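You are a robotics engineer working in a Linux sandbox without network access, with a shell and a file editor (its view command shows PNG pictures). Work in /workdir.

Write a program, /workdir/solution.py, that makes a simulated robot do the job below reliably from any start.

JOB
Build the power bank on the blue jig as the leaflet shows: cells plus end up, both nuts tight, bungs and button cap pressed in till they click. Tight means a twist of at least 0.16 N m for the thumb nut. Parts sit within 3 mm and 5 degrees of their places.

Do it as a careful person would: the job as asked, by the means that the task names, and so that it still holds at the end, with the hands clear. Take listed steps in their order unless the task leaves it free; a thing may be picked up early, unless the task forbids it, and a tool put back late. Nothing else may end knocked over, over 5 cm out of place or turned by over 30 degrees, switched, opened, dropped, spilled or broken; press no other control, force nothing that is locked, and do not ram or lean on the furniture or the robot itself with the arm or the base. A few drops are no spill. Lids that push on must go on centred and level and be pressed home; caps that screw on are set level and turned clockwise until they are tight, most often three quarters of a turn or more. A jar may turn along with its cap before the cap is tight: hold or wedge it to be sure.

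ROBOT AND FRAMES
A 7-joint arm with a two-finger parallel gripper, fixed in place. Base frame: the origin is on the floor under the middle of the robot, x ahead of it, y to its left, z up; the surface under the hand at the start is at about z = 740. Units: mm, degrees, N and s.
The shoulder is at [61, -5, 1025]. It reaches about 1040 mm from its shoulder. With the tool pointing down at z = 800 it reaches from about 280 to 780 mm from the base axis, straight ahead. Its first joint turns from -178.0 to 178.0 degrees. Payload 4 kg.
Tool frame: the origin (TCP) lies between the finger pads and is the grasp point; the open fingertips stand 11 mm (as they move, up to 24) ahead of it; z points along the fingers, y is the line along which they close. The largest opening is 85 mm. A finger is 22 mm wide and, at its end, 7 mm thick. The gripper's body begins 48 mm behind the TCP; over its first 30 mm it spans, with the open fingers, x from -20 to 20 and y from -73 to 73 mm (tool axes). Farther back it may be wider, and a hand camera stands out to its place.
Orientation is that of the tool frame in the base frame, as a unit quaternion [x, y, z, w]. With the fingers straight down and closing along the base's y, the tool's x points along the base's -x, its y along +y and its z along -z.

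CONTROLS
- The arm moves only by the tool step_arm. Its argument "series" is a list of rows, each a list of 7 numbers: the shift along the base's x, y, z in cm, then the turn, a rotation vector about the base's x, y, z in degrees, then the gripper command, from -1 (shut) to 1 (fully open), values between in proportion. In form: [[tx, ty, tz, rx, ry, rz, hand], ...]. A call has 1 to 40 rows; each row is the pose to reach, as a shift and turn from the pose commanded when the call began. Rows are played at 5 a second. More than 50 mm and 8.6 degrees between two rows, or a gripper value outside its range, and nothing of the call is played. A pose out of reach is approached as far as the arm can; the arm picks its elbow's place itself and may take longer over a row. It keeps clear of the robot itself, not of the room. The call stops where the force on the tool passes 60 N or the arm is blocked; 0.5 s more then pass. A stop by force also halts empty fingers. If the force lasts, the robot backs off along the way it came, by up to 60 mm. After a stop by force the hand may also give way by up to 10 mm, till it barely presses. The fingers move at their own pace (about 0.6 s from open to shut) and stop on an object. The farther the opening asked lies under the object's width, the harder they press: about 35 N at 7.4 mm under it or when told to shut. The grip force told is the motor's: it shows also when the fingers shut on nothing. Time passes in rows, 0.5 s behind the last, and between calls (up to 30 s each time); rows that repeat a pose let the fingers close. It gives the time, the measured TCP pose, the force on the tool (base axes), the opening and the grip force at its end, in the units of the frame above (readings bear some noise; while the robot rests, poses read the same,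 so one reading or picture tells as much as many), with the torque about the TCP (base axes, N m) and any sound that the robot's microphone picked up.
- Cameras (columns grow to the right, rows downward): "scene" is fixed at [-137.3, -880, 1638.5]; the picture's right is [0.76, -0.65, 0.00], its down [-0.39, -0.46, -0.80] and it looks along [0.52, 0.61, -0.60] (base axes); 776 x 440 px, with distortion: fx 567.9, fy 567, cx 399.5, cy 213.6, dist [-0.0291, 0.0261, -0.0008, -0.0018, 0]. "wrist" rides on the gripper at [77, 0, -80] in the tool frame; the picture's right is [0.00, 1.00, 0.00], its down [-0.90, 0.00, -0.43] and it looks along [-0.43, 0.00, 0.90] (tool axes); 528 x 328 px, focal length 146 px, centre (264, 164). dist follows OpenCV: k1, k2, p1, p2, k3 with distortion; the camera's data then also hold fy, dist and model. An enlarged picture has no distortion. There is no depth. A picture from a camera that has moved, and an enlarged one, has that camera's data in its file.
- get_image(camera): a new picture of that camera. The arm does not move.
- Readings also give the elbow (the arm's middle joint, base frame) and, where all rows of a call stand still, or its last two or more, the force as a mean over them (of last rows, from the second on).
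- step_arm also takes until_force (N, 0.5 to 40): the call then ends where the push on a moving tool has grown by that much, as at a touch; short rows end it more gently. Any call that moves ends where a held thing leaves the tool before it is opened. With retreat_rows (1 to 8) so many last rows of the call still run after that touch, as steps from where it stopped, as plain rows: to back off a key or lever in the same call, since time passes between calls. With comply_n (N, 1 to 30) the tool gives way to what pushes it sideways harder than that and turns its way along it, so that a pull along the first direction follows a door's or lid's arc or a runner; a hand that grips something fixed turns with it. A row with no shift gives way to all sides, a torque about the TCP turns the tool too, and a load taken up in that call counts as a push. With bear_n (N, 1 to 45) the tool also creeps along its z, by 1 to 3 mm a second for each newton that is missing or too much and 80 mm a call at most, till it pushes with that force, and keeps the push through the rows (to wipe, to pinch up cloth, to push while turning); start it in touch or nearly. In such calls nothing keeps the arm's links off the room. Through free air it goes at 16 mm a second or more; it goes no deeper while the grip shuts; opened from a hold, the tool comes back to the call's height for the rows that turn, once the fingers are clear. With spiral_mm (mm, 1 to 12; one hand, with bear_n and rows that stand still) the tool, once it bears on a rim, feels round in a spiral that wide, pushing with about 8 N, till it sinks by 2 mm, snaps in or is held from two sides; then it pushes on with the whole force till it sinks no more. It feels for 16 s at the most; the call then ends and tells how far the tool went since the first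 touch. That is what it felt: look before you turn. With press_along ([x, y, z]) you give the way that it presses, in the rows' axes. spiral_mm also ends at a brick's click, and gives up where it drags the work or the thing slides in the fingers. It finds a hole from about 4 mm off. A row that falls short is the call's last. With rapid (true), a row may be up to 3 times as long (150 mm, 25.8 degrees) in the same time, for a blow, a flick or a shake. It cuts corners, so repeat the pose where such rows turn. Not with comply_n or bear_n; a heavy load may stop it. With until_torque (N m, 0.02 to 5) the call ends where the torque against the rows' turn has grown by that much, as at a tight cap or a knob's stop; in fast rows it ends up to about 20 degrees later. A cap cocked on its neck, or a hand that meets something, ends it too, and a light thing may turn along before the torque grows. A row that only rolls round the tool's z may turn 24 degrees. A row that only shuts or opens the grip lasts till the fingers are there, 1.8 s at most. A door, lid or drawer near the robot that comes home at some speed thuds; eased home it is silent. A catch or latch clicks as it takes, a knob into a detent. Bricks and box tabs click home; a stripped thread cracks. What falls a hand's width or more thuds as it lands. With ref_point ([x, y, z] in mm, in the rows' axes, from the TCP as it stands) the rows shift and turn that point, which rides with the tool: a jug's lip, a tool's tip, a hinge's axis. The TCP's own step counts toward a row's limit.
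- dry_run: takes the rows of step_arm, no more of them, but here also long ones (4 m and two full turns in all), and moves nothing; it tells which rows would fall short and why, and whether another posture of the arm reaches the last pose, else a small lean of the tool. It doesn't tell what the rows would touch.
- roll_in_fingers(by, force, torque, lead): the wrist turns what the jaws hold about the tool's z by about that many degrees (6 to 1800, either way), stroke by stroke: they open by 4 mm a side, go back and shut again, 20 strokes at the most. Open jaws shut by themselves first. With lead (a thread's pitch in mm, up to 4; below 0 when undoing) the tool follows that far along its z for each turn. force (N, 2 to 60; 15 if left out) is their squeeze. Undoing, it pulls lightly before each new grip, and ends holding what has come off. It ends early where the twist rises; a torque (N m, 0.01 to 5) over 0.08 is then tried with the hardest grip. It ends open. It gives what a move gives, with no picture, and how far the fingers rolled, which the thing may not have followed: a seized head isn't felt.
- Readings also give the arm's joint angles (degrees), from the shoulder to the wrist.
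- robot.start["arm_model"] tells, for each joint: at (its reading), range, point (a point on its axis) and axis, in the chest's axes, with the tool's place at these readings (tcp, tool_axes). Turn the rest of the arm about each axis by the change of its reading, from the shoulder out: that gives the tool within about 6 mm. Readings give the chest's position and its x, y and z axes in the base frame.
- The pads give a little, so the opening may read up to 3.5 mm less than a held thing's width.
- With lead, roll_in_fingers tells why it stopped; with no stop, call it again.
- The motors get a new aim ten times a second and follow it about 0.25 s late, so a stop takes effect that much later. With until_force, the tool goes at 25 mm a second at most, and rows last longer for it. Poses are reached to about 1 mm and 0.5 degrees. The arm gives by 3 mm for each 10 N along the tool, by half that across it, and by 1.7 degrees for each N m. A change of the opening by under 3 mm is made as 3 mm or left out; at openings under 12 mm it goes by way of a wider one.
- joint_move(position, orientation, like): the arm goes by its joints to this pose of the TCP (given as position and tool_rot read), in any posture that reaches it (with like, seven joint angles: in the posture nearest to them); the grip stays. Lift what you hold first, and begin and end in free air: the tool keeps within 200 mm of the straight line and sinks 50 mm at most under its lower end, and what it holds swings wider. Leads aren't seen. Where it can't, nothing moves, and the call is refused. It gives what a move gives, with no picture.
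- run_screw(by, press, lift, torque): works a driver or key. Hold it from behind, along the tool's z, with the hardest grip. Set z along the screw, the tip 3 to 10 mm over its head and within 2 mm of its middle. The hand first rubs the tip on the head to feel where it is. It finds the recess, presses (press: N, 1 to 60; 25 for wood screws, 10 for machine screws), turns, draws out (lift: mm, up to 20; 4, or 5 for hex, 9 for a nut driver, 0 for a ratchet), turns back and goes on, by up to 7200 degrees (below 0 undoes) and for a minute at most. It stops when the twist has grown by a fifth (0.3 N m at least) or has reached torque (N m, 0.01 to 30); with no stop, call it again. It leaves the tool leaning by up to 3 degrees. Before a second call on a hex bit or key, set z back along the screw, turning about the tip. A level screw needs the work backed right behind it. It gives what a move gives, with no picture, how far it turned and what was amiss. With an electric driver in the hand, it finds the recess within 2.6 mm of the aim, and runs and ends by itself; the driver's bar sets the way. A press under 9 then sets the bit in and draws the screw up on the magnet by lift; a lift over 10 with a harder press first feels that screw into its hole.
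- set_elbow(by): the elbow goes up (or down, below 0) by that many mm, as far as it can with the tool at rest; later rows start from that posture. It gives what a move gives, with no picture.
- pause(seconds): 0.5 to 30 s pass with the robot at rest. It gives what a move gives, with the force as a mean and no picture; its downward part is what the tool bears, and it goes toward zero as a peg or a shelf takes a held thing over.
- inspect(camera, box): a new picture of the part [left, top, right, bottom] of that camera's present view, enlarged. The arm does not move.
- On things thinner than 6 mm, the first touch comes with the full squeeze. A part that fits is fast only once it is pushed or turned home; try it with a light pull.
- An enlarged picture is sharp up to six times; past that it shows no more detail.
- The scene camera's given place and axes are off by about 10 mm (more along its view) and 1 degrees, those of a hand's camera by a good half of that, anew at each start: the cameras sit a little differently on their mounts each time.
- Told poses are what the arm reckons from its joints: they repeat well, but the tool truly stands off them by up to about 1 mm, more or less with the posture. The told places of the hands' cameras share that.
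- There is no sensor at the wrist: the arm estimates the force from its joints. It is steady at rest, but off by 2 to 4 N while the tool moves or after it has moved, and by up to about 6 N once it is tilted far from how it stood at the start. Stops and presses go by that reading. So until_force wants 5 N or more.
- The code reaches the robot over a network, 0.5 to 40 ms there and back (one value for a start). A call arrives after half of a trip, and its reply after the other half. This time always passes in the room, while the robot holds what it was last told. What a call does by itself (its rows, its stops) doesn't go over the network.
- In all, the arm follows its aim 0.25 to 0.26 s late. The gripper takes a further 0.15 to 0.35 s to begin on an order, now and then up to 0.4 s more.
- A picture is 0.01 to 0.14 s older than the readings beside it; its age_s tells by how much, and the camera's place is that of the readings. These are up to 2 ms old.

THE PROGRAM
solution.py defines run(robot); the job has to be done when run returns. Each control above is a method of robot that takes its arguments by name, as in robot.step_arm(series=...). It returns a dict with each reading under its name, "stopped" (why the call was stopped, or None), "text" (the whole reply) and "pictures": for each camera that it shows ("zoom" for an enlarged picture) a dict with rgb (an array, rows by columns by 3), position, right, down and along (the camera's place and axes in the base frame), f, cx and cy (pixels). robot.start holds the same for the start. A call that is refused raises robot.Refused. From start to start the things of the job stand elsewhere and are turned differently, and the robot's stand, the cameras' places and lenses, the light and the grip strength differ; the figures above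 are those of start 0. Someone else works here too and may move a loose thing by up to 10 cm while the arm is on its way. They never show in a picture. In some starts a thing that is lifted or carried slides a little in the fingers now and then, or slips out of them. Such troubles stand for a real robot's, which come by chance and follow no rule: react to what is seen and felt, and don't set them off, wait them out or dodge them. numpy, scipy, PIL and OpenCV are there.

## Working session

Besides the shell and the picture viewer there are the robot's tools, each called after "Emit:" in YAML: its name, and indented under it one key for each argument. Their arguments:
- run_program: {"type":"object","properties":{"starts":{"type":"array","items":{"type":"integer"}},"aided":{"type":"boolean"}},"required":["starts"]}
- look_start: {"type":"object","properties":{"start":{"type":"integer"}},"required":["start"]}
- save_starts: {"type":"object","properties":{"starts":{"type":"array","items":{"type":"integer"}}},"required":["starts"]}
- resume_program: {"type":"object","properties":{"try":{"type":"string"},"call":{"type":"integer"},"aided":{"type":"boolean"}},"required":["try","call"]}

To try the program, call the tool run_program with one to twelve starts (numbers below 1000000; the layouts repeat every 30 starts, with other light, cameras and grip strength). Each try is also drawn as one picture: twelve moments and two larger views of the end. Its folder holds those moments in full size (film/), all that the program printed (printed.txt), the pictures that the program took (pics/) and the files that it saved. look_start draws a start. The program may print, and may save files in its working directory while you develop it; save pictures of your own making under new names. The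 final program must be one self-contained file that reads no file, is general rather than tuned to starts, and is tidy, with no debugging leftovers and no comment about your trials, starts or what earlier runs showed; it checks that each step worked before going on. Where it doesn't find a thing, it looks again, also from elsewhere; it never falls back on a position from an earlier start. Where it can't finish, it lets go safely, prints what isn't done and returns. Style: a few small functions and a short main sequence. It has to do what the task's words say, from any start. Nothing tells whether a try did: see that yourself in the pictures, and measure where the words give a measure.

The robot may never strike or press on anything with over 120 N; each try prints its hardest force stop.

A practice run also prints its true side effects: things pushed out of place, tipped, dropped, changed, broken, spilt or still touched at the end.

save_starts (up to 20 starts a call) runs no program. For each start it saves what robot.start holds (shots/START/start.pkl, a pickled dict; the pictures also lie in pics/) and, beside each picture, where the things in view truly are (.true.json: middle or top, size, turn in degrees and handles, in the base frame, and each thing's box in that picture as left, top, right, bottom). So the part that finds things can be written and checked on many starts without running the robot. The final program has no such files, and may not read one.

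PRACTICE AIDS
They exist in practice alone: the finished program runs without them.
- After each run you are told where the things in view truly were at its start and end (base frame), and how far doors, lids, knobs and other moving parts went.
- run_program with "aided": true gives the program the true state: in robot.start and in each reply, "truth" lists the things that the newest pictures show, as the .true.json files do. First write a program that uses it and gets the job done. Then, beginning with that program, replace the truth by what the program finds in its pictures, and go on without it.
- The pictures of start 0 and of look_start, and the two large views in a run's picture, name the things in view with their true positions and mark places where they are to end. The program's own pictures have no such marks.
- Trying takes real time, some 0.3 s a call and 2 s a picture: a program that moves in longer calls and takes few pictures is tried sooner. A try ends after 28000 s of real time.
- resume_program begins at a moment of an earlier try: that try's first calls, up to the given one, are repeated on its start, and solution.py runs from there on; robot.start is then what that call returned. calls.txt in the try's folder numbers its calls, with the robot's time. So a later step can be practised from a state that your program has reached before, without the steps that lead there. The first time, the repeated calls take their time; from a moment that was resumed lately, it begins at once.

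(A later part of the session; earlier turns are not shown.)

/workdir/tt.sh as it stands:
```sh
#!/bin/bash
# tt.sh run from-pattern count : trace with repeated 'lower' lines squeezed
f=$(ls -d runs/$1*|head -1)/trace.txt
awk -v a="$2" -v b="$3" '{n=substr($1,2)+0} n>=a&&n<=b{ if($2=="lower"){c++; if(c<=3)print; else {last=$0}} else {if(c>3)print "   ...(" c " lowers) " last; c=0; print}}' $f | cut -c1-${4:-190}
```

Emit:
run_program:
  starts: [60,61,62,63,64,65,66,67,68,69,70,72]

```text
start 60: the program ran to its end; ended at 2377 s after 998 calls; force stops 0; side effects: none; picture: runs/026_start60/film.png
truly, at the start (base frame, mm): cell cradle middle [664.0, 197.0, 800.0], turned 82.0 degrees; round cell middle [382.0, 340.0, 772.0], turned -86.0 degrees; round cell middle [500.0, 301.0, 780.0], turned -44.0 degrees; round cell middle [415.0, 104.0, 772.0], turned -63.0 degrees; round cell middle [707.0, 442.0, 772.0], turned 127.0 degrees; round cell middle [611.0, 250.0, 772.0], turned 109.0 degrees; round cell middle [648.0, 33.0, 772.0], turned 83.0 degrees; brass pillar middle [681.0, 88.0, 763.0], turned -151.0 degrees; nylon spacer middle [453.0, -226.0, 744.0], turned 102.0 degrees; brass pillar middle [550.0, 344.0, 771.0], turned 15.0 degrees; nylon spacer middle [473.0, -243.0, 746.0], turned -87.0 degrees; contact bar middle [523.0, -220.0, 760.0], turned -90.0 degrees; booster board middle [588.0, -220.0, 762.0], turned -90.0 degrees; case sleeve middle [755.0, 313.0, 785.0], turned -90.0 degrees; port lid middle [653.0, -220.0, 760.0], turned -90.0 degrees; thumb nut middle [750.0, -232.0, 746.0], turned 7.0 degrees
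truly, at the end (base frame, mm): cell cradle middle [546.0, 5.0, 812.0], turned -90.0 degrees; case sleeve middle [546.0, 6.0, 807.0], turned -90.0 degrees; port lid middle [546.0, 6.0, 857.0], turned -90.0 degrees; thumb nut middle [546.0, -64.0, 867.0], turned -88.0 degrees; thumb nut middle [545.0, 74.0, 867.0], turned -30.0 degrees; dust bung middle [546.0, -27.0, 862.0], turned -90.0 degrees; dust bung middle [546.0, 38.0, 862.0], turned 90.0 degrees; button cap middle [546.0, 6.0, 862.0], turned -121.0 degrees; cell stand middle [523.0, 274.0, 751.0], turned -94.0 degrees; leaflet middle [891.0, 6.0, 873.0], turned -92.0 degrees; kit board middle [591.0, -285.0, 749.0], turned -90.0 degrees
cell: stopped in row 5: the held thing left the tool; trying again
spacer: stopped in row 12: the held thing left the tool; trying again
lid: stopped in row 8: the held thing left the tool; trying again
bung: stopped in row 7: the held thing left the tool; trying again
Done.
real time 3771 cpu 346 MB 362 calls 999 pics 297

start 61: the program ran to its end; ended at 1537 s after 629 calls; force stops 0; side effects: none; picture: runs/026_start61/film.png
truly, at the start (base frame, mm): cell cradle middle [595.0, 326.0, 800.0], turned -69.0 degrees; round cell middle [324.0, 345.0, 772.0], turned 18.0 degrees; round cell middle [401.0, 237.0, 780.0], turned -54.0 degrees; round cell middle [541.0, 196.0, 772.0], turned -17.0 degrees; round cell middle [741.0, 426.0, 772.0], turned 172.0 degrees; round cell middle [450.0, 224.0, 780.0], turned 96.0 degrees; round cell middle [633.0, 42.0, 772.0], turned 130.0 degrees; brass pillar middle [456.0, 73.0, 763.0], turned 29.0 degrees; nylon spacer middle [375.0, -290.0, 744.0], turned -144.0 degrees; brass pillar middle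 [523.0, 437.0, 763.0], turned -101.0 degrees; nylon spacer middle [444.0, -437.0, 744.0], turned 73.0 degrees; contact bar middle [459.0, -154.0, 760.0], turned -89.0 degrees; booster board middle [524.0, -152.0, 762.0], turned -89.0 degrees; case sleeve middle [750.0, 245.0, 785.0], turned -103.0 degrees; port lid middle [589.0, -151.0, 760.0], turned -89.0 degrees; thumb nut middle [429.0, -267.0, 754.0], turned -120.0 degrees
truly, at the end (base frame, mm): cell cradle middle [546.0, 55.0, 812.0], turned 90.0 degrees; case sleeve middle [546.0, 55.0, 807.0], turned -90.0 degrees; port lid middle [546.0, 55.0, 857.0], turned 90.0 degrees; thumb nut middle [547.0, -14.0, 867.0], turned -120.0 degrees; thumb nut middle [546.0, 124.0, 867.0], turned 60.0 degrees; dust bung middle [547.0, 87.0, 862.0], turned 90.0 degrees; dust bung middle [546.0, 23.0, 862.0], turned -90.0 degrees; button cap middle [546.0, 55.0, 862.0], turned 60.0 degrees; cell stand middle [419.0, 206.0, 751.0], turned -104.0 degrees; kit board middle [528.0, -217.0, 749.0], turned -89.0 degrees; leaflet middle [913.0, 14.0, 873.0], turned -88.0 degrees
bung: the bung has moved; trying again
Done.
real time 2738 cpu 157 MB 382 calls 630 pics 182

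start 62: the program ran to its end; ended at 1721 s after 694 calls; force stops 0; side effects: none; picture: runs/026_start62/film.png
truly, at the start (base frame, mm): cell cradle middle [565.0, 562.0, 800.0], turned -24.0 degrees; round cell middle [410.0, 442.0, 772.0], turned 140.0 degrees; round cell middle [511.0, 380.0, 780.0], turned -40.0 degrees; round cell middle [328.0, 186.0, 772.0], turned 6.0 degrees; round cell middle [561.0, 430.0, 780.0], turned 60.0 degrees; round cell middle [561.0, 380.0, 780.0], turned 110.0 degrees; round cell middle [742.0, 184.0, 772.0], turned -113.0 degrees; brass pillar middle [664.0, 51.0, 763.0], turned 77.0 degrees; nylon spacer middle [472.0, -276.0, 746.0], turned 96.0 degrees; nylon spacer middle [751.0, -352.0, 744.0], turned -160.0 degrees; contact bar middle [523.0, -120.0, 760.0], turned -90.0 degrees; booster board middle [588.0, -120.0, 762.0], turned -90.0 degrees; case sleeve middle [698.0, 391.0, 785.0], turned -99.0 degrees; port lid middle [653.0, -120.0, 760.0], turned -90.0 degrees; thumb nut middle [440.0, -18.0, 746.0], turned 83.0 degrees; thumb nut middle [702.0, -307.0, 751.0], turned 158.0 degrees
truly, at the end (base frame, mm): cell cradle middle [547.0, 105.0, 812.0], turned 90.0 degrees; case sleeve middle [546.0, 105.0, 807.0], turned -90.0 degrees; port lid middle [547.0, 105.0, 857.0], turned 90.0 degrees; thumb nut middle [547.0, 36.0, 867.0], turned 63.0 degrees; thumb nut middle [547.0, 174.0, 867.0], turned -168.0 degrees; dust bung middle [547.0, 138.0, 862.0], turned -90.0 degrees; dust bung middle [547.0, 74.0, 862.0], turned -90.0 degrees; button cap middle [547.0, 105.0, 862.0], turned 47.0 degrees; cell stand middle [536.0, 355.0, 751.0], turned -90.0 degrees; leaflet middle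 [879.0, -9.0, 873.0], turned -92.0 degrees; kit board middle [591.0, -185.0, 749.0], turned -90.0 degrees
Done.
real time 3059 cpu 246 MB 363 calls 695 pics 211

start 63: the program ran to its end; ended at 1393 s after 562 calls; force stops 0; side effects: none; picture: runs/026_start63/film.png
truly, at the start (base frame, mm): cell cradle middle [667.0, 333.0, 800.0], turned -91.0 degrees; round cell middle [316.0, 323.0, 772.0], turned 70.0 degrees; round cell middle [469.0, 432.0, 772.0], turned -148.0 degrees; round cell middle [412.0, 244.0, 772.0], turned -54.0 degrees; round cell middle [427.0, 397.0, 772.0], turned -92.0 degrees; round cell middle [569.0, 360.0, 780.0], turned 116.0 degrees; round cell middle [638.0, 182.0, 772.0], turned -113.0 degrees; brass pillar middle [421.0, 44.0, 763.0], turned 81.0 degrees; nylon spacer middle [420.0, -304.0, 744.0], turned -118.0 degrees; brass pillar middle [437.0, 158.0, 763.0], turned 63.0 degrees; nylon spacer middle [434.0, -343.0, 744.0], turned -89.0 degrees; contact bar middle [523.0, -120.0, 760.0], turned -90.0 degrees; booster board middle [588.0, -120.0, 762.0], turned -90.0 degrees; case sleeve middle [700.0, 479.0, 785.0], turned 8.0 degrees; port lid middle [653.0, -120.0, 760.0], turned -90.0 degrees; thumb nut middle [616.0, -362.0, 746.0], turned -1.0 degrees
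truly, at the end (base frame, mm): cell cradle middle [547.0, 105.0, 812.0], turned 90.0 degrees; case sleeve middle [547.0, 106.0, 807.0], turned 90.0 degrees; port lid middle [547.0, 105.0, 857.0], turned 90.0 degrees; thumb nut middle [547.0, 36.0, 867.0], turned 25.0 degrees; thumb nut middle [547.0, 174.0, 867.0], turned 103.0 degrees; dust bung middle [547.0, 137.0, 862.0], turned -90.0 degrees; dust bung middle [547.0, 73.0, 862.0], turned 90.0 degrees; button cap middle [547.0, 105.0, 862.0], turned 91.0 degrees; cell stand middle [547.0, 332.0, 751.0], turned -84.0 degrees; leaflet middle [886.0, 61.0, 873.0], turned -91.0 degrees; kit board middle [591.0, -185.0, 749.0], turned -90.0 degrees
Done.
real time 2531 cpu 132 MB 360 calls 563 pics 162

start 64: the program ran to its end; ended at 1380 s after 556 calls; force stops 0; side effects: none; picture: runs/026_start64/film.png
truly, at the start (base frame, mm): cell cradle middle [428.0, 481.0, 800.0], turned 93.0 degrees; round cell middle [417.0, 328.0, 772.0], turned -154.0 degrees; round cell middle [450.0, 279.0, 772.0], turned 113.0 degrees; round cell middle [390.0, 48.0, 772.0], turned -147.0 degrees; round cell middle [566.0, 448.0, 772.0], turned 54.0 degrees; round cell middle [610.0, 268.0, 772.0], turned 37.0 degrees; round cell middle [656.0, 67.0, 772.0], turned -82.0 degrees; brass pillar middle [451.0, 84.0, 763.0], turned -166.0 degrees; nylon spacer middle [400.0, -288.0, 744.0], turned -28.0 degrees; brass pillar middle [635.0, 16.0, 763.0], turned -38.0 degrees; nylon spacer middle [495.0, -274.0, 752.0], turned -114.0 degrees; contact bar middle [523.0, -169.0, 760.0], turned -90.0 degrees; booster board middle [588.0, -170.0, 762.0], turned -90.0 degrees; case sleeve middle [678.0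, 300.0, 785.0], turned 85.0 degrees; port lid middle [653.0, -170.0, 760.0], turned -90.0 degrees; thumb nut middle [752.0, -177.0, 746.0], turned -122.0 degrees
truly, at the end (base frame, mm): cell cradle middle [546.0, 55.0, 812.0], turned 90.0 degrees; case sleeve middle [547.0, 55.0, 807.0], turned 90.0 degrees; port lid middle [547.0, 55.0, 857.0], turned 90.0 degrees; thumb nut middle [546.0, 124.0, 867.0], turned -118.0 degrees; thumb nut middle [547.0, -14.0, 867.0], turned -130.0 degrees; dust bung middle [547.0, 87.0, 862.0], turned 90.0 degrees; dust bung middle [547.0, 24.0, 862.0], turned 90.0 degrees; button cap middle [547.0, 55.0, 862.0], turned 1.0 degrees; cell stand middle [536.0, 305.0, 751.0], turned -90.0 degrees; leaflet middle [897.0, 47.0, 873.0], turned -86.0 degrees; kit board middle [591.0, -235.0, 749.0], turned -90.0 degrees
Done.
real time 2525 cpu 139 MB 362 calls 557 pics 162

start 65: the program ran to its end; ended at 1748 s after 737 calls; force stops 0; side effects: none; picture: runs/026_start65/film.png
truly, at the start (base frame, mm): cell cradle middle [664.0, 209.0, 800.0], turned -28.0 degrees; round cell middle [556.0, 402.0, 772.0], turned 49.0 degrees; round cell middle [430.0, 268.0, 780.0], turned -49.0 degrees; round cell middle [422.0, 219.0, 780.0], turned 1.0 degrees; round cell middle [678.0, 422.0, 772.0], turned 144.0 degrees; round cell middle [479.0, 260.0, 780.0], turned 101.0 degrees; round cell middle [715.0, -12.0, 772.0], turned -114.0 degrees; brass pillar middle [408.0, 384.0, 763.0], turned -166.0 degrees; nylon spacer middle [625.0, -358.0, 752.0], turned -33.0 degrees; brass pillar middle [566.0, 367.0, 763.0], turned -171.0 degrees; contact bar middle [528.0, -208.0, 760.0], turned -89.0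 degrees; booster board middle [593.0, -207.0, 762.0], turned -89.0 degrees; case sleeve middle [828.0, 360.0, 785.0], turned -131.0 degrees; port lid middle [658.0, -207.0, 760.0], turned -89.0 degrees; thumb nut middle [636.0, -63.0, 746.0], turned 52.0 degrees; thumb nut middle [699.0, -318.0, 754.0], turned -56.0 degrees
truly, at the end (base frame, mm): cell cradle middle [547.0, 5.0, 812.0], turned 90.0 degrees; case sleeve middle [547.0, 5.0, 807.0], turned -90.0 degrees; port lid middle [547.0, 5.0, 857.0], turned 90.0 degrees; thumb nut middle [547.0, -64.0, 867.0], turned 22.0 degrees; thumb nut middle [547.0, 74.0, 867.0], turned -91.0 degrees; dust bung middle [547.0, 37.0, 862.0], turned -90.0 degrees; dust bung middle [547.0, -26.0, 862.0], turned 91.0 degrees; button cap middle [547.0, 5.0, 862.0], turned 121.0 degrees; cell stand middle [451.0, 240.0, 751.0], turned -99.0 degrees; leaflet middle [896.0, -79.0, 873.0], turned -89.0 degrees; kit board middle [597.0, -272.0, 749.0], turned -89.0 degrees
cell: stopped in row 13: the held thing left the tool; trying again
bung: the bung has moved; trying again
bung: stopped in row 4: the held thing left the tool; trying again
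Done.
real time 3092 cpu 175 MB 371 calls 738 pics 204

start 66: the program ran to its end; ended at 1555 s after 623 calls; force stops 0; side effects: none; picture: runs/026_start66/film.png
truly, at the start (base frame, mm): cell cradle middle [684.0, 199.0, 800.0], turned -174.0 degrees; round cell middle [378.0, 441.0, 772.0], turned 87.0 degrees; round cell middle [353.0, 252.0, 772.0], turned 41.0 degrees; round cell middle [421.0, 330.0, 772.0], turned -102.0 degrees; round cell middle [699.0, 530.0, 772.0], turned -56.0 degrees; round cell middle [466.0, 322.0, 772.0], turned 89.0 degrees; round cell middle [682.0, 109.0, 772.0], turned 180.0 degrees; brass pillar middle [422.0, 166.0, 763.0], turned -92.0 degrees; nylon spacer middle [482.0, -147.0, 744.0], turned 51.0 degrees; brass pillar middle [805.0, 463.0, 763.0], turned -44.0 degrees; contact bar middle [557.0, -146.0, 760.0], turned -94.0 degrees; booster board middle [622.0, -150.0, 762.0], turned -94.0 degrees; case sleeve middle [640.0, 376.0, 785.0], turned -109.0 degrees; port lid middle [687.0, -154.0, 760.0], turned -94.0 degrees; thumb nut middle [412.0, -89.0, 746.0], turned -111.0 degrees; thumb nut middle [624.0, 19.0, 746.0], turned -20.0 degrees
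truly, at the end (base frame, mm): cell cradle middle [546.0, 105.0, 812.0], turned -90.0 degrees; case sleeve middle [546.0, 104.0, 807.0], turned -89.0 degrees; port lid middle [546.0, 104.0, 857.0], turned 90.0 degrees; thumb nut middle [546.0, 36.0, 867.0], turned -117.0 degrees; thumb nut middle [545.0, 174.0, 867.0], turned -28.0 degrees; dust bung middle [546.0, 136.0, 862.0], turned 90.0 degrees; dust bung middle [546.0, 71.0, 862.0], turned -90.0 degrees; button cap middle [546.0, 104.0, 862.0], turned 117.0 degrees; cell stand middle [536.0, 355.0, 751.0], turned -90.0 degrees; leaflet middle [882.0, 153.0, 873.0], turned -88.0 degrees; kit board middle [621.0, -215.0, 749.0], turned -94.0 degrees
board: stopped in row 15: the held thing left the tool; trying again
thumb nut: stopped in row 5: the held thing left the tool; trying again
thumb nut: the thumb nut has moved; trying again
Done.
real time 2690 cpu 176 MB 362 calls 624 pics 186

start 67: the program ran to its end; ended at 1672 s after 710 calls; force stops 0; side effects: none; picture: runs/026_start67/film.png
truly, at the start (base frame, mm): cell cradle middle [682.0, 270.0, 800.0], turned 12.0 degrees; round cell middle [350.0, 265.0, 772.0], turned 52.0 degrees; round cell middle [469.0, 218.0, 772.0], turned -136.0 degrees; round cell middle [622.0, 438.0, 772.0], turned -109.0 degrees; round cell middle [631.0, 351.0, 772.0], turned -10.0 degrees; round cell middle [715.0, 83.0, 772.0], turned -161.0 degrees; brass pillar middle [376.0, 327.0, 763.0], turned -129.0 degrees; nylon spacer middle [364.0, -83.0, 746.0], turned 105.0 degrees; brass pillar middle [667.0, 21.0, 763.0], turned -160.0 degrees; nylon spacer middle [697.0, -9.0, 744.0], turned -104.0 degrees; contact bar middle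 [432.0, -150.0, 760.0], turned -76.0 degrees; booster board middle [495.0, -135.0, 762.0], turned -76.0 degrees; case sleeve middle [723.0, 412.0, 785.0], turned -106.0 degrees; port lid middle [558.0, -119.0, 760.0], turned -76.0 degrees; thumb nut middle [690.0, -187.0, 746.0], turned -100.0 degrees; thumb nut middle [847.0, -264.0, 746.0], turned -17.0 degrees
truly, at the end (base frame, mm): cell cradle middle [546.0, 105.0, 812.0], turned 90.0 degrees; case sleeve middle [547.0, 105.0, 807.0], turned -90.0 degrees; port lid middle [547.0, 105.0, 857.0], turned 90.0 degrees; thumb nut middle [547.0, 36.0, 867.0], turned -116.0 degrees; thumb nut middle [547.0, 174.0, 867.0], turned -61.0 degrees; dust bung middle [547.0, 73.0, 862.0], turned -90.0 degrees; dust bung middle [547.0, 137.0, 862.0], turned -90.0 degrees; button cap middle [547.0, 105.0, 862.0], turned 73.0 degrees; cell stand middle [536.0, 355.0, 751.0], turned -90.0 degrees; leaflet middle [905.0, 56.0, 873.0], turned -91.0 degrees; kit board middle [513.0, -197.0, 749.0], turned -76.0 degrees
button cap: the button cap has moved; trying again
Done.
real time 2782 cpu 155 MB 362 calls 711 pics 197

start 68: the program ran to its end; ended at 1564 s after 640 calls; force stops 0; side effects: none; picture: runs/026_start68/film.png
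truly, at the start (base frame, mm): cell cradle middle [666.0, 458.0, 800.0], turned -73.0 degrees; round cell middle [383.0, 439.0, 772.0], turned 170.0 degrees; round cell middle [316.0, 422.0, 772.0], turned -49.0 degrees; round cell middle [511.0, 430.0, 780.0], turned 10.0 degrees; round cell middle [430.0, 597.0, 772.0], turned 63.0 degrees; round cell middle [596.0, 479.0, 772.0], turned -21.0 degrees; round cell middle [682.0, 304.0, 772.0], turned -5.0 degrees; brass pillar middle [385.0, 177.0, 763.0], turned 163.0 degrees; nylon spacer middle [345.0, 1.0, 744.0], turned -173.0 degrees; brass pillar middle [439.0, 476.0, 763.0], turned 38.0 degrees; nylon spacer middle [392.0, -201.0, 744.0], turned -18.0 degrees; contact bar middle [523.0, -20.0, 760.0], turned -90.0 degrees; booster board middle [588.0, -20.0, 762.0], turned -90.0 degrees; case sleeve middle [802.0, 568.0, 785.0], turned 39.0 degrees; port lid middle [653.0, -20.0, 760.0], turned -90.0 degrees; thumb nut middle [625.0, 255.0, 746.0], turned -158.0 degrees
truly, at the end (base frame, mm): cell cradle middle [546.0, 205.0, 812.0], turned -90.0 degrees; case sleeve middle [546.0, 204.0, 807.0], turned 90.0 degrees; port lid middle [546.0, 205.0, 857.0], turned 90.0 degrees; thumb nut middle [546.0, 136.0, 867.0], turned 161.0 degrees; thumb nut middle [546.0, 274.0, 867.0], turned -58.0 degrees; dust bung middle [546.0, 173.0, 862.0], turned -90.0 degrees; dust bung middle [546.0, 237.0, 862.0], turned -90.0 degrees; button cap middle [546.0, 205.0, 862.0], turned -164.0 degrees; cell stand middle [536.0, 455.0, 751.0], turned -90.0 degrees; leaflet middle [848.0, 203.0, 873.0], turned -86.0 degrees; kit board middle [591.0, -85.0, 749.0], turned -90.0 degrees
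pillar: stopped in row 19: the held thing left the tool; trying again
bung: stopped in row 9: the held thing left the tool; trying again
Done.
real time 2664 cpu 137 MB 365 calls 641 pics 181

start 69: the program ran to its end; ended at 1534 s after 617 calls; force stops 0; side effects: none; picture: runs/026_start69/film.png
truly, at the start (base frame, mm): cell cradle middle [703.0, 99.0, 800.0], turned 106.0 degrees; round cell middle [458.0, 486.0, 772.0], turned 124.0 degrees; round cell middle [335.0, 371.0, 772.0], turned -143.0 degrees; round cell middle [452.0, 343.0, 772.0], turned 3.0 degrees; round cell middle [638.0, 508.0, 772.0], turned 166.0 degrees; round cell middle [572.0, 389.0, 780.0], turned 115.0 degrees; round cell middle [734.0, 249.0, 772.0], turned 26.0 degrees; brass pillar middle [434.0, 104.0, 763.0], turned 37.0 degrees; nylon spacer middle [434.0, -253.0, 744.0], turned -29.0 degrees; brass pillar middle [441.0, 193.0, 763.0], turned 73.0 degrees; nylon spacer middle [335.0, -92.0, 744.0], turned 77.0 degrees; contact bar middle [523.0, -120.0, 760.0], turned -90.0 degrees; booster board middle [588.0, -120.0, 762.0], turned -90.0 degrees; case sleeve middle [813.0, 409.0, 785.0], turned -160.0 degrees; port lid middle [653.0, -120.0, 760.0], turned -90.0 degrees; thumb nut middle [785.0, -255.0, 746.0], turned -144.0 degrees
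truly, at the end (base frame, mm): cell cradle middle [546.0, 105.0, 812.0], turned -90.0 degrees; case sleeve middle [546.0, 105.0, 807.0], turned -90.0 degrees; port lid middle [546.0, 105.0, 857.0], turned 90.0 degrees; thumb nut middle [546.0, 174.0, 867.0], turned 155.0 degrees; thumb nut middle [546.0, 36.0, 867.0], turned -72.0 degrees; dust bung middle [546.0, 73.0, 862.0], turned 90.0 degrees; dust bung middle [546.0, 137.0, 862.0], turned 90.0 degrees; button cap middle [546.0, 105.0, 862.0], turned -60.0 degrees; cell stand middle [549.0, 362.0, 751.0], turned -85.0 degrees; leaflet middle [910.0, 42.0, 873.0], turned -88.0 degrees; kit board middle [591.0, -185.0, 749.0], turned -90.0 degrees
Done.
real time 2846 cpu 176 MB 362 calls 618 pics 182

start 70: the program ran to its end; ended at 1570 s after 799 calls; force stops 0; side effects: none; picture: runs/026_start70/film.png
truly, at the start (base frame, mm): cell cradle middle [653.0, 296.0, 800.0], turned -95.0 degrees; round cell middle [292.0, 490.0, 772.0], turned 111.0 degrees; round cell middle [372.0, 338.0, 772.0], turned -78.0 degrees; round cell middle [511.0, 380.0, 780.0], turned 10.0 degrees; round cell middle [659.0, 578.0, 772.0], turned -11.0 degrees; round cell middle [561.0, 430.0, 780.0], turned 110.0 degrees; round cell middle [716.0, 314.0, 772.0], turned 90.0 degrees; brass pillar middle [348.0, 229.0, 763.0], turned 47.0 degrees; brass pillar middle [453.0, 413.0, 763.0], turned 108.0 degrees; nylon spacer middle [396.0, 130.0, 744.0], turned 178.0 degrees; contact bar middle [523.0, -70.0, 760.0], turned -90.0 degrees; booster board middle [588.0, -70.0, 762.0], turned -90.0 degrees; case sleeve middle [755.0, 527.0, 785.0], turned 57.0 degrees; port lid middle [653.0,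 -70.0, 760.0], turned -90.0 degrees; thumb nut middle [830.0, -121.0, 746.0], turned 137.0 degrees; thumb nut middle [674.0, 167.0, 746.0], turned 149.0 degrees
truly, at the end (base frame, mm): cell cradle middle [547.0, 155.0, 812.0], turned 90.0 degrees; booster board middle [547.0, 155.0, 846.0], turned 90.0 degrees; case sleeve middle [546.0, 155.0, 807.0], turned 90.0 degrees; port lid middle [546.0, 155.0, 857.0], turned 90.0 degrees; thumb nut middle [392.0, -290.0, 746.0], turned 68.0 degrees; thumb nut middle [547.0, 86.0, 870.0], turned 87.0 degrees; dust bung middle [479.0, -196.0, 749.0], turned -34.0 degrees; dust bung middle [537.0, 33.0, 746.0], turned 83.0 degrees; kit board middle [591.0, -135.0, 749.0], turned -90.0 degrees
thumb nut: the nut did not get tight; trying again
thumb nut: the thumb nut has moved; trying again
thumb nut: the part did not go in; trying again
thumb nut: the part did not go in; trying again
thumb nut: the thumb nut has moved; trying again
thumb nut: the part did not go in; trying again
dev trouble limit
real time 2821 cpu 310 MB 368 calls 800 pics 203

start 72: the program ran to its end; ended at 1674 s after 683 calls; force stops 0; side effects: none; picture: runs/026_start72/film.png
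truly, at the start (base frame, mm): cell cradle middle [458.0, 553.0, 800.0], turned 149.0 degrees; round cell middle [428.0, 432.0, 772.0], turned 48.0 degrees; round cell middle [524.0, 382.0, 780.0], turned -42.0 degrees; round cell middle [469.0, 201.0, 772.0], turned -146.0 degrees; round cell middle [803.0, 427.0, 772.0], turned -83.0 degrees; round cell middle [574.0, 380.0, 780.0], turned 108.0 degrees; round cell middle [728.0, 261.0, 772.0], turned -93.0 degrees; brass pillar middle [603.0, 103.0, 763.0], turned 7.0 degrees; brass pillar middle [646.0, 463.0, 763.0], turned 155.0 degrees; nylon spacer middle [344.0, -122.0, 744.0], turned -127.0 degrees; contact bar middle [523.0, -120.0, 760.0], turned -90.0 degrees; booster board middle [588.0, -120.0, 762.0], turned -90.0 degrees; case sleeve middle [683.0, 139.0, 785.0], turned 123.0 degrees; port lid middle [653.0, -120.0, 760.0], turned -90.0 degrees; thumb nut middle [415.0, 85.0, 746.0], turned -52.0 degrees; thumb nut middle [662.0, -281.0, 754.0], turned -150.0 degrees
truly, at the end (base frame, mm): cell cradle middle [545.0, 105.0, 812.0], turned -90.0 degrees; case sleeve middle [546.0, 105.0, 807.0], turned -90.0 degrees; port lid middle [546.0, 105.0, 857.0], turned 90.0 degrees; thumb nut middle [545.0, 36.0, 867.0], turned -89.0 degrees; thumb nut middle [545.0, 174.0, 867.0], turned -57.0 degrees; dust bung middle [546.0, 73.0, 862.0], turned -90.0 degrees; dust bung middle [546.0, 137.0, 862.0], turned 90.0 degrees; button cap middle [546.0, 105.0, 862.0], turned 27.0 degrees; cell stand middle [548.0, 356.0, 751.0], turned -92.0 degrees; leaflet middle [896.0, 164.0, 873.0], turned -92.0 degrees; kit board middle [591.0, -185.0, 749.0], turned -90.0 degrees
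cradle: stopped in row 7: the held thing left the tool; trying again
cell: the part did not go in; trying again
cell: stopped in row 5: the arm was blocked (hand on something outside); trying again
cell: stopped in row 5: the arm was blocked (hand on something outside); trying again
cell: the cell was out of reach; trying again
cell: stopped in row 5: the arm was blocked (hand on something outside); trying again
Done.
real time 2811 cpu 158 MB 363 calls 684 pics 192
```

```bash
cd /workdir; grep -n "=====\|TROUBLE" runs/026_start70/trace.txt | tail -12; n=$(grep "===== lid" runs/026_start70/trace.txt | sed 's/\[\([0-9]*\)\].*/\1/'); ./tt.sh 026_start70 $n 640 170 | head -90
```

```text
134:[261] ===== spacer -69
146:[280] ===== spacer 69
158:[299] ===== board 0
174:[326] ===== sleeve 0
189:[354] ===== lid 0
202:[380] ===== thumb nut -69
220:[405] TROUBLE the nut did not get tight
236:[456] TROUBLE the thumb nut has moved
300:[614] TROUBLE the part did not go in
343:[699] TROUBLE the part did not go in
347:[708] TROUBLE the thumb nut has moved
389:[799] TROUBLE the part did not go in
[354] confirm sleeve(546.0,153.6,805.6 y89.7 t0.0 s0.59) [-0.53, 0.0, -0.91]
[354] checkpoint 354
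[354] ===== lid 0
[361] measure lid(653.0,-71.8,759.5 y89.8 t0.3 s0.64) lid(653.0,-71.8,759.6 y89.8 t0.5 s0.64)
[361] plan 1.45 32 [11, 11] drop 0 tool z [-0.0, -0.01, -1.0] [-0.0, -0.0, -1.0] held [0.0, -0.0, 24.72]
[363] astray [18.4, 61.8, 57.1, 71.2, -50.5, 72.6, -52.1] [-6.72, 51.74, -0.0, 70.0, 0.37, 58.32, -83.67] [-0.18, -0.06, 0.04]
[368] hover lid(652.8,-71.4,759.5 y89.9 t0.3 s0.62) [-0.25, 0.4, -0.01]
[370] lower [0] end [-0.43, 0.05, 0.05] False [-1.8, 0.4, 0.5] [0.01, -0.28, 0.14] 43.6
[371] grip 32.0 21.4 [-1.7, 0.8, 0.9]
[375] held 0.49 shift [-0.23, 0.28, 0.06] turn [0.0, -0.08, 0.06] 32.0
[375] held 0.49 shift [-0.48, 0.21, 0.62] turn [0.0, -0.61, 0.05] 32.0
[375] guide rod(547.0,223.3,861.0 y-0.0 t0.0 s0.77) [0.17, 0.69, -0.0]
[377] lower [19, -3] end [0.41, 0.16, 0.34] True [-2.2, -0.4, 0.5] [0.04, -0.28, 0.12] 32.0
[380] confirm lid(546.5,153.9,855.9 y89.6 t0.0 s0.51) [-0.03, 0.29, -0.08]
[380] checkpoint 380
[380] ===== thumb nut -69
[386] measure nut(674.1,166.2,745.2 y-120.6 t0.2 s0.65) nut(674.0,166.1,745.2 y-120.9 t0.8 s0.65)
[386] plan 1.42 22.4 [11, 11] drop 0 tool z [-0.0, -0.0, -1.0] [-0.0, -0.0, -1.0] held [0.0, -0.0, 25.36]
[388] hover nut(674.1,166.1,745.2 y-121.1 t0.2 s0.68) [0.01, -0.01, 0.01]
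[390] lower [0] end [0.15, -0.55, 0.55] False [-1.2, 0.5, -0.1] [0.0, -0.2, 0.12] 33.6
[391] grip 22.4 21.3 [-0.5, 0.2, 0.1]
[394] held 0.19 shift [0.41, -0.05, 0.32] turn [-0.0, -0.0, 0.0] 22.0
[394] held 0.77 shift [-0.44, 0.02, 6.11] turn [0.0, 0.96, 0.0] 22.0
[394] guide rod(546.2,84.6,861.0 y0.0 t0.0 s0.29) [0.0, 0.0, 0.0]
[396] lower [11, 0] end [0.19, 0.38, 4.96] True [-2.3, 0.7, -0.2] [-0.24, -0.29, 0.12] 22.0
[397] roll [0.09, -0.32, 7.56]  | fingers rolled: 763.0 | strokes: 6 | stopped: the grip shut on nothing
[398] roll [0.09, -0.32, 7.56]  | fingers rolled: 0.0 | strokes: 0 | stopped: the jaws are shut, and hold nothing
[399] roll [0.09, -0.32, 7.56]  | fingers rolled: 0.0 | strokes: 0 | stopped: the jaws are shut, and hold nothing
[400] roll [0.09, -0.32, 7.56]  | fingers rolled: 0.0 | strokes: 0 | stopped: the jaws are shut, and hold nothing
[401] roll [0.09, -0.32, 7.56]  | fingers rolled: 0.0 | strokes: 0 | stopped: the jaws are shut, and hold nothing
[402] roll [0.09, -0.32, 7.56]  | fingers rolled: 0.0 | strokes: 0 | stopped: the jaws are shut, and hold nothing
[403] roll [0.09, -0.32, 7.56]  | fingers rolled: 0.0 | strokes: 0 | stopped: the jaws are shut, and hold nothing
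[404] roll [0.09, -0.32, 7.56]  | fingers rolled: 0.0 | strokes: 0 | stopped: the jaws are shut, and hold nothing
[405] TROUBLE the nut did not get tight
[411] around False nut(521.3,31.1,748.1 y84.6 t89.8 s0.32)
[417] measure nut(530.9,34.1,750.7 y90.8 t90.0 s0.30) nut(530.5,34.4,750.6 y87.6 t84.6 s0.29)
[417] around False nut(487.3,-190.5,750.1 y-111.8 t89.9 s0.32)
[424] measure nut(479.1,-194.4,749.0 y-132.2 t90.2 s0.28) nut(478.7,-192.8,749.0 y94.8 t93.4 s0.28)
[424] around False nut(710.5,-3.2,766.1 y10.6 t90.0 s0.29)
[430] measure nut(700.9,-9.6,765.0 y-91.5 t90.1 s0.14) nut(703.1,-9.3,752.7 y90.0 t84.0 s0.14)
[430] around True nut(519.9,-196.3,758.1 y76.0 t90.0 s0.45)
[437] measure nut(520.9,-202.1,751.2 y-87.1 t90.2 s0.14) nut(511.4,-187.2,751.3 y-108.0 t115.6 s0.13)
[437] around True nut(534.8,34.2,751.1 y86.4 t89.9 s0.44)
[443] measure nut(534.8,30.9,748.8 y-94.7 t89.9 s0.39) nut(535.7,30.7,748.6 y-96.6 t83.7 s0.41)
[443] around True nut(534.0,247.0,750.1 y90.0 t89.9 s0.35)
[444] astray [-33.1, 38.3, -55.7, 103.3, 39.1, 48.7, -11.1] [2.8, 26.12, 0.0, 104.65, -6.45, 40.31, 29.32] [-0.03, -0.27, 0.49]
[453] measure nut(526.3,238.6,868.4 y-1.0 t89.9 s0.54) nut(527.1,239.5,868.7 y-3.2 t96.0 s0.48)
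[453] plan 1.46 22.4 [11, 11] drop 0 tool z [-0.11, 0.0, -0.99] [-0.0, 0.0, -1.0] held [4.0, 0.0, 19.36]
[455] hover nut(526.0,239.6,868.4 y-0.7 t89.9 s0.11) [-0.33, 1.02, -0.0]
[456] TROUBLE the thumb nut has moved
[462] measure nut(534.2,228.3,751.4 y-90.3 t90.0 s0.27) nut(532.4,228.3,751.3 y-89.1 t100.5 s0.28)
[468] around False nut(559.1,-230.1,766.1 y-99.8 t90.0 s0.45)
[475] measure nut(566.1,-239.6,756.6 y-88.7 t90.2 s0.24) nut(567.4,-239.3,756.9 y-86.5 t99.3 s0.28)
[475] around False nut(609.4,-232.8,766.1 y122.6 t90.0 s0.34)
[481] measure nut(616.9,-243.0,758.9 y-115.2 t90.0 s0.24) nut(617.1,-243.1,758.9 y68.9 t94.1 s0.24)
[481] around False nut(524.2,-20.4,757.1 y-177.1 t90.0 s0.33)
[487] measure nut(519.3,-19.7,757.2 y-178.1 t89.1 s0.25) nut(522.7,-24.7,751.2 y88.4 t96.5 s0.28)
[487] around True nut(851.8,-15.6,750.1 y118.5 t90.0 s0.50)
[494] measure nut(844.6,-8.8,752.4 y-1.6 t90.0 s0.16) nut(844.4,-8.8,752.4 y-1.6 t89.9 s0.16)
[494] around True nut(534.7,33.8,750.6 y81.0 t90.0 s0.44)
[501] measure nut(535.1,30.5,748.9 y-95.5 t89.6 s0.38) nut(535.3,30.4,748.8 y-97.5 t88.1 s0.38)
[501] around True nut(562.8,-243.4,758.2 y79.4 t90.0 s0.44)
[508] measure nut(566.4,-248.1,750.6 y103.7 t89.8 s0.30) nut(566.8,-248.5,750.9 y96.3 t76.8 s0.32)
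[514] measure nut(830.3,-121.9,745.1 y1.8 t0.1 s0.66) nut(830.2,-121.8,745.1 y2.1 t2.2 s0.66)
[514] plan 2.99 22.4 [11, 11] drop 0 tool z [0.33, -0.08, -0.94] [-0.18, -0.29, -0.94] held [-4.1, -0.0, 27.64]
[516] hover nut(830.4,-121.7,745.2 y1.5 t0.1 s0.57) [0.1, 0.23, 0.01]
[518] lower [0] end [0.01, -0.09, 0.16] False [-2.7, 0.8, 1.2] [-0.05, -0.39, 0.32] 34.0
[519] grip 22.8 22.3 [-2.6, 0.8, 1.1]
[523] held 0.5 shift [-0.24, -0.06, -0.13] turn [0.0, -0.0, -0.0] 22.8
[523] held 0.5 shift [-1.19, -0.06, 1.44] turn [-0.0, 1.71, -0.0] 22.8
[525] lower [1, -6] end [0.27, -0.01, 1.09] True [-2.1, 1.6, 2.1] [-0.14, -0.11, 0.31] 22.8
[535] measure nut(364.6,-331.9,745.3 y-1.2 t0.2 s0.70) nut(364.6,-331.8,745.4 y-2.6 t2.2 s0.70)
[535] plan 1.43 22.4 [11, 11] drop 0 tool z [0.0, 0.0, -1.0] [-0.0, -0.0, -1.0] held [0.0, -0.0, 25.36]
[537] hover nut(364.4,-331.6,745.3 y-0.9 t0.2 s0.67) [-0.13, 0.32, -0.08]
[539] lower [0] end [0.01, -0.07, -0.12] False [-2.0, 0.5, 0.7] [0.0, -0.24, 0.17] 33.2
[540] grip 22.4 22.5 [-1.9, 0.5, 1.1]
[544] held 0.78 shift [0.0, 0.1, -0.84] turn [0.0, -0.03, 0.0] 22.0
[544] held 0.78 shift [0.13, 0.05, -0.99] turn [0.0, 0.49, 0.0] 22.0
[544] guide rod(546.2,84.7,861.0 y-0.0 t0.0 s0.19) [-0.02, 0.1, 0.0]
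[546] lower [11, 0] end [0.6, -0.3, 14.57] True [-1.5, -0.9, 1.2] [0.12, -0.16, 0.21] 22.0
[548] lower [14.57, 0.0] end [0.18, -0.4, 14.67] True [-0.5, 0.0, 0.5] [0.01, -0.02, 0.08] 22.0
[550] lower [14.67, 0.0] end [0.64, -0.01, 14.67] True [-0.5, 0.5, 1.6] [-0.01, -0.18, 0.09] 22.0
   ...(31 lowers) [606] lower [14.87, 0.0] end [0.56, -0.27, 14.47] True [-1.0, 0.3, 0.9] [-0.02, -0.07, 0.09] 22.0
[609] held 0.8 shift [-0.48, -0.0, 0.56] turn [0.0, 0.24, 0.0] 22.0
[609] held 0.81 shift [-0.35, -0.04, 0.46] turn [0.0, 1.42, 0.0] 22.0
[611] lower [1, -6] end [0.25, -0.76, -0.38] True [-0.9, 0.4, 0.9] [0.06, 0.04, 0.24] 22.0
[614] TROUBLE the part did not go in
[620] measure nut(365.7,-331.0,745.3 y2.1 t0.6 s0.70) nut(365.7,-330.9,745.4 y1.5 t2.1 s0.69)
[620] plan 1.5 22.4 [11, 11] drop 0 tool z [0.01, 0.01, -1.0] [-0.0, -0.0, -1.0] held [0.0, -0.0, 25.36]
[622] hover nut(365.6,-330.8,745.3 y2.1 t0.6 s0.67) [-0.08, 0.22, 0.0]
```

```bash
cd /workdir && grep -n "=====\|TROUBLE" runs/026_start72/trace.txt | head -16; n=$(grep "TROUBLE the part did" runs/026_start72/trace.txt | sed 's/\[\([0-9]*\)\].*/\1/'); ./tt.sh 026_start72 $((n-75)) $((n+70)) 190 | head -70
```

```text
5:[51] ===== cradle 0
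11:[66] TROUBLE stopped in row 7: the held thing left the tool
25:[99] ===== cell -52.5
51:[140] TROUBLE the part did not go in
58:[162] TROUBLE stopped in row 5: the arm was blocked (hand on something outside)
62:[172] TROUBLE stopped in row 5: the arm was blocked (hand on something outside)
67:[185] TROUBLE the cell was out of reach
71:[195] TROUBLE stopped in row 5: the arm was blocked (hand on something outside)
84:[218] ===== cell -31.5
97:[238] ===== cell -10.5
110:[257] ===== cell 10.5
123:[277] ===== cell 31.5
136:[297] ===== cell 52.5
149:[320] ===== pillar -69
164:[345] ===== pillar 69
176:[366] ===== contact bar 0
[66] TROUBLE stopped in row 7: the held thing left the tool
[72] around False cradle(450.1,559.0,751.4 y147.6 t0.1 s0.65)
[78] measure cradle(450.2,559.2,751.6 y147.6 t0.1 s0.62) cradle(450.2,559.2,751.6 y147.6 t0.2 s0.62)
[78] plan 2.63 26 [11, 11] drop 0 tool z [0.0, 0.0, -1.0] [0.0, 0.0, -1.0] held [-19.0, -0.0, 37.17]
[81] hover cradle(450.0,559.2,751.6 y147.7 t0.1 s0.58) [-0.2, 0.05, -0.03]
[83] lower [0] end [0.64, 0.36, 0.11] False [0.8, -1.5, 0.8] [0.44, -0.04, 0.31] 37.5
[84] grip 26.0 24.7 [0.7, -1.2, 0.9]
[88] held 0.56 shift [0.02, -0.04, -0.0] turn [-0.0, -0.02, 0.0] 26.0
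[88] held 0.63 shift [0.15, -0.12, -0.18] turn [-0.01, -0.33, -0.01] 26.0
[88] guide jig(546.0,104.9,745.7 y90.1 t0.0 s0.64) [-0.17, -0.03, -0.01]
[90] lower [9, -3] end [0.05, 0.03, -0.18] True [-0.3, -0.5, 1.4] [0.23, -0.08, 0.14] 26.0
[93] confirm cradle(546.0,105.1,763.9 y90.4 t0.0 s0.55) [-0.23, 0.08, 0.16]
[99] cradle cradle(546.4,105.1,763.7 y90.2 t0.0 s0.62) [0.15, -0.22, 12.02, 1.0]
[99] checkpoint 99
[99] ===== cell -52.5
[105] measure cell(469.4,200.9,771.8 y8.0 t0.1 s0.65) cell(469.4,200.9,771.8 y8.5 t0.2 s0.64)
[105] vote 1.01
[105] plan 0.35 18.3 [11, 11] drop 0 tool z [0.0, 0.0, -1.0] [0.0, -0.0, -1.0] held [0.0, -0.0, 68.01]
[107] hover cell(469.4,200.8,771.8 y7.7 t0.1 s0.60) [0.03, -0.13, -0.02]
[109] lower [0] end [-0.16, 0.06, 0.57] False [0.7, 0.2, 0.5] [-0.02, -0.02, 0.18] 29.5
[110] grip 18.0 24.4 [0.4, 0.4, 3.0]
[114] held 0.19 shift [0.24, 0.15, 0.11] turn [-0.0, 0.01, -0.0] 18.0
[114] held 0.25 shift [0.75, 0.17, 7.73] turn [0.0, -0.66, -0.0] 18.0
[114] guide cradle(546.4,105.1,763.7 y90.2 t0.0 s0.47) [-0.0, -0.07, 0.0]
[116] lower [19, -3] end [0.37, 0.13, 8.57] True [1.0, 0.1, 1.1] [0.12, 0.07, 0.02] 18.0
[117] lower [-3] end [0.2, 0.3, 8.27] True [-0.9, -0.9, 1.9] [0.06, -0.13, 0.02] 18.0
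[119] lower [8.27, -3.0] end [-0.35, -0.57, 7.97] True [0.1, 0.0, 1.1] [0.0, 0.0, 0.01] 18.0
   ...(16 lowers) [138] lower [-3] end [0.8, 0.3, 6.97] True [0.4, -0.6, 1.2] [0.18, -0.03, 0.17] 18.0
[140] TROUBLE the part did not go in
[146] around False cell(360.7,-106.5,748.4 y-50.6 t89.9 s0.47)
[147] astray [-99.6, 26.1, -56.3, 123.7, 30.8, 45.6, 3.8] [-56.61, 15.51, -0.0, 125.03, 0.0, 39.45, 37.11] [0.14, 0.02, -0.29]
[156] measure cell(361.5,-106.4,748.2 y129.2 t90.1 s0.60) cell(361.6,-106.3,748.7 y129.2 t89.8 s0.58)
[156] vote 0.39
[156] plan 10.39 18.3 [11, 11] drop 0 tool z [-0.7, -0.51, -0.5] [-0.35, -0.35, -0.87] held [24.25, -0.0, 74.37]
[158] astray [14.6, 63.9, 12.4, 80.5, 16.8, 89.4, -150.1] [8.03, 64.63, 0.0, 80.37, 23.98, 91.98, -157.68] [4.66, -1.37, 7.67]
[162] TROUBLE stopped in row 5: the arm was blocked (hand on something outside)
[169] measure cell(361.5,-106.7,748.6 y129.2 t90.0 s0.61) cell(361.5,-106.5,748.6 y129.1 t90.2 s0.61)
[169] vote 0.39
[169] plan 12.19 18.3 [11, 11] drop 0 tool z [-0.7, -0.51, -0.5] [-0.35, -0.35, -0.87] held [24.25, -0.0, 73.37]
[172] TROUBLE stopped in row 5: the arm was blocked (hand on something outside)
[179] measure cell(361.7,-106.5,748.8 y129.1 t89.9 s0.57) cell(361.8,-106.4,748.9 y-51.1 t89.9 s0.52)
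[179] vote 0.39
[179] plan 13.6 18.3 [11, 11] drop 0 tool z [-0.67, -0.55, -0.5] [-0.35, -0.35, -0.87] held [26.25, -0.0, 73.37]
[181] astray [22.4, 64.7, 23.8, 82.8, 10.5, 85.5, -148.6] [9.46, 63.92, 0.0, 82.49, 25.33, 89.92, -164.14] [4.36, 0.29, 7.9]
[185] TROUBLE the cell was out of reach
[192] measure cell(361.4,-106.5,748.6 y129.2 t90.1 s0.61) cell(361.4,-106.4,748.6 y129.5 t90.3 s0.59)
[192] vote 0.39
[192] plan 15.61 18.3 [11, 11] drop 0 tool z [-0.67, -0.55, -0.5] [-0.35, -0.35, -0.87] held [26.25, -0.0, 73.37]
[195] TROUBLE stopped in row 5: the arm was blocked (hand on something outside)
[202] measure cell(361.6,-106.3,748.5 y129.3 t90.0 s0.59) cell(361.6,-106.2,748.6 y129.1 t89.6 s0.58)
[202] vote 0.39
[202] plan 18.01 18.3 [11, 11] drop 0 tool z [-0.66, -0.56, -0.5] [-0.35, -0.35, -0.87] held [26.25, -0.0, 74.37]
[205] hover cell(361.2,-106.2,748.5 y129.1 t90.0 s0.51) [-0.39, 0.13, 0.03]
[207] lower [0] end [0.86, -0.56, -0.07] False [-1.4, 1.9, 0.0] [-0.18, -0.04, 0.51] 29.2
[208] grip 18.0 24.3 [-1.4, 1.8, 0.0]
```

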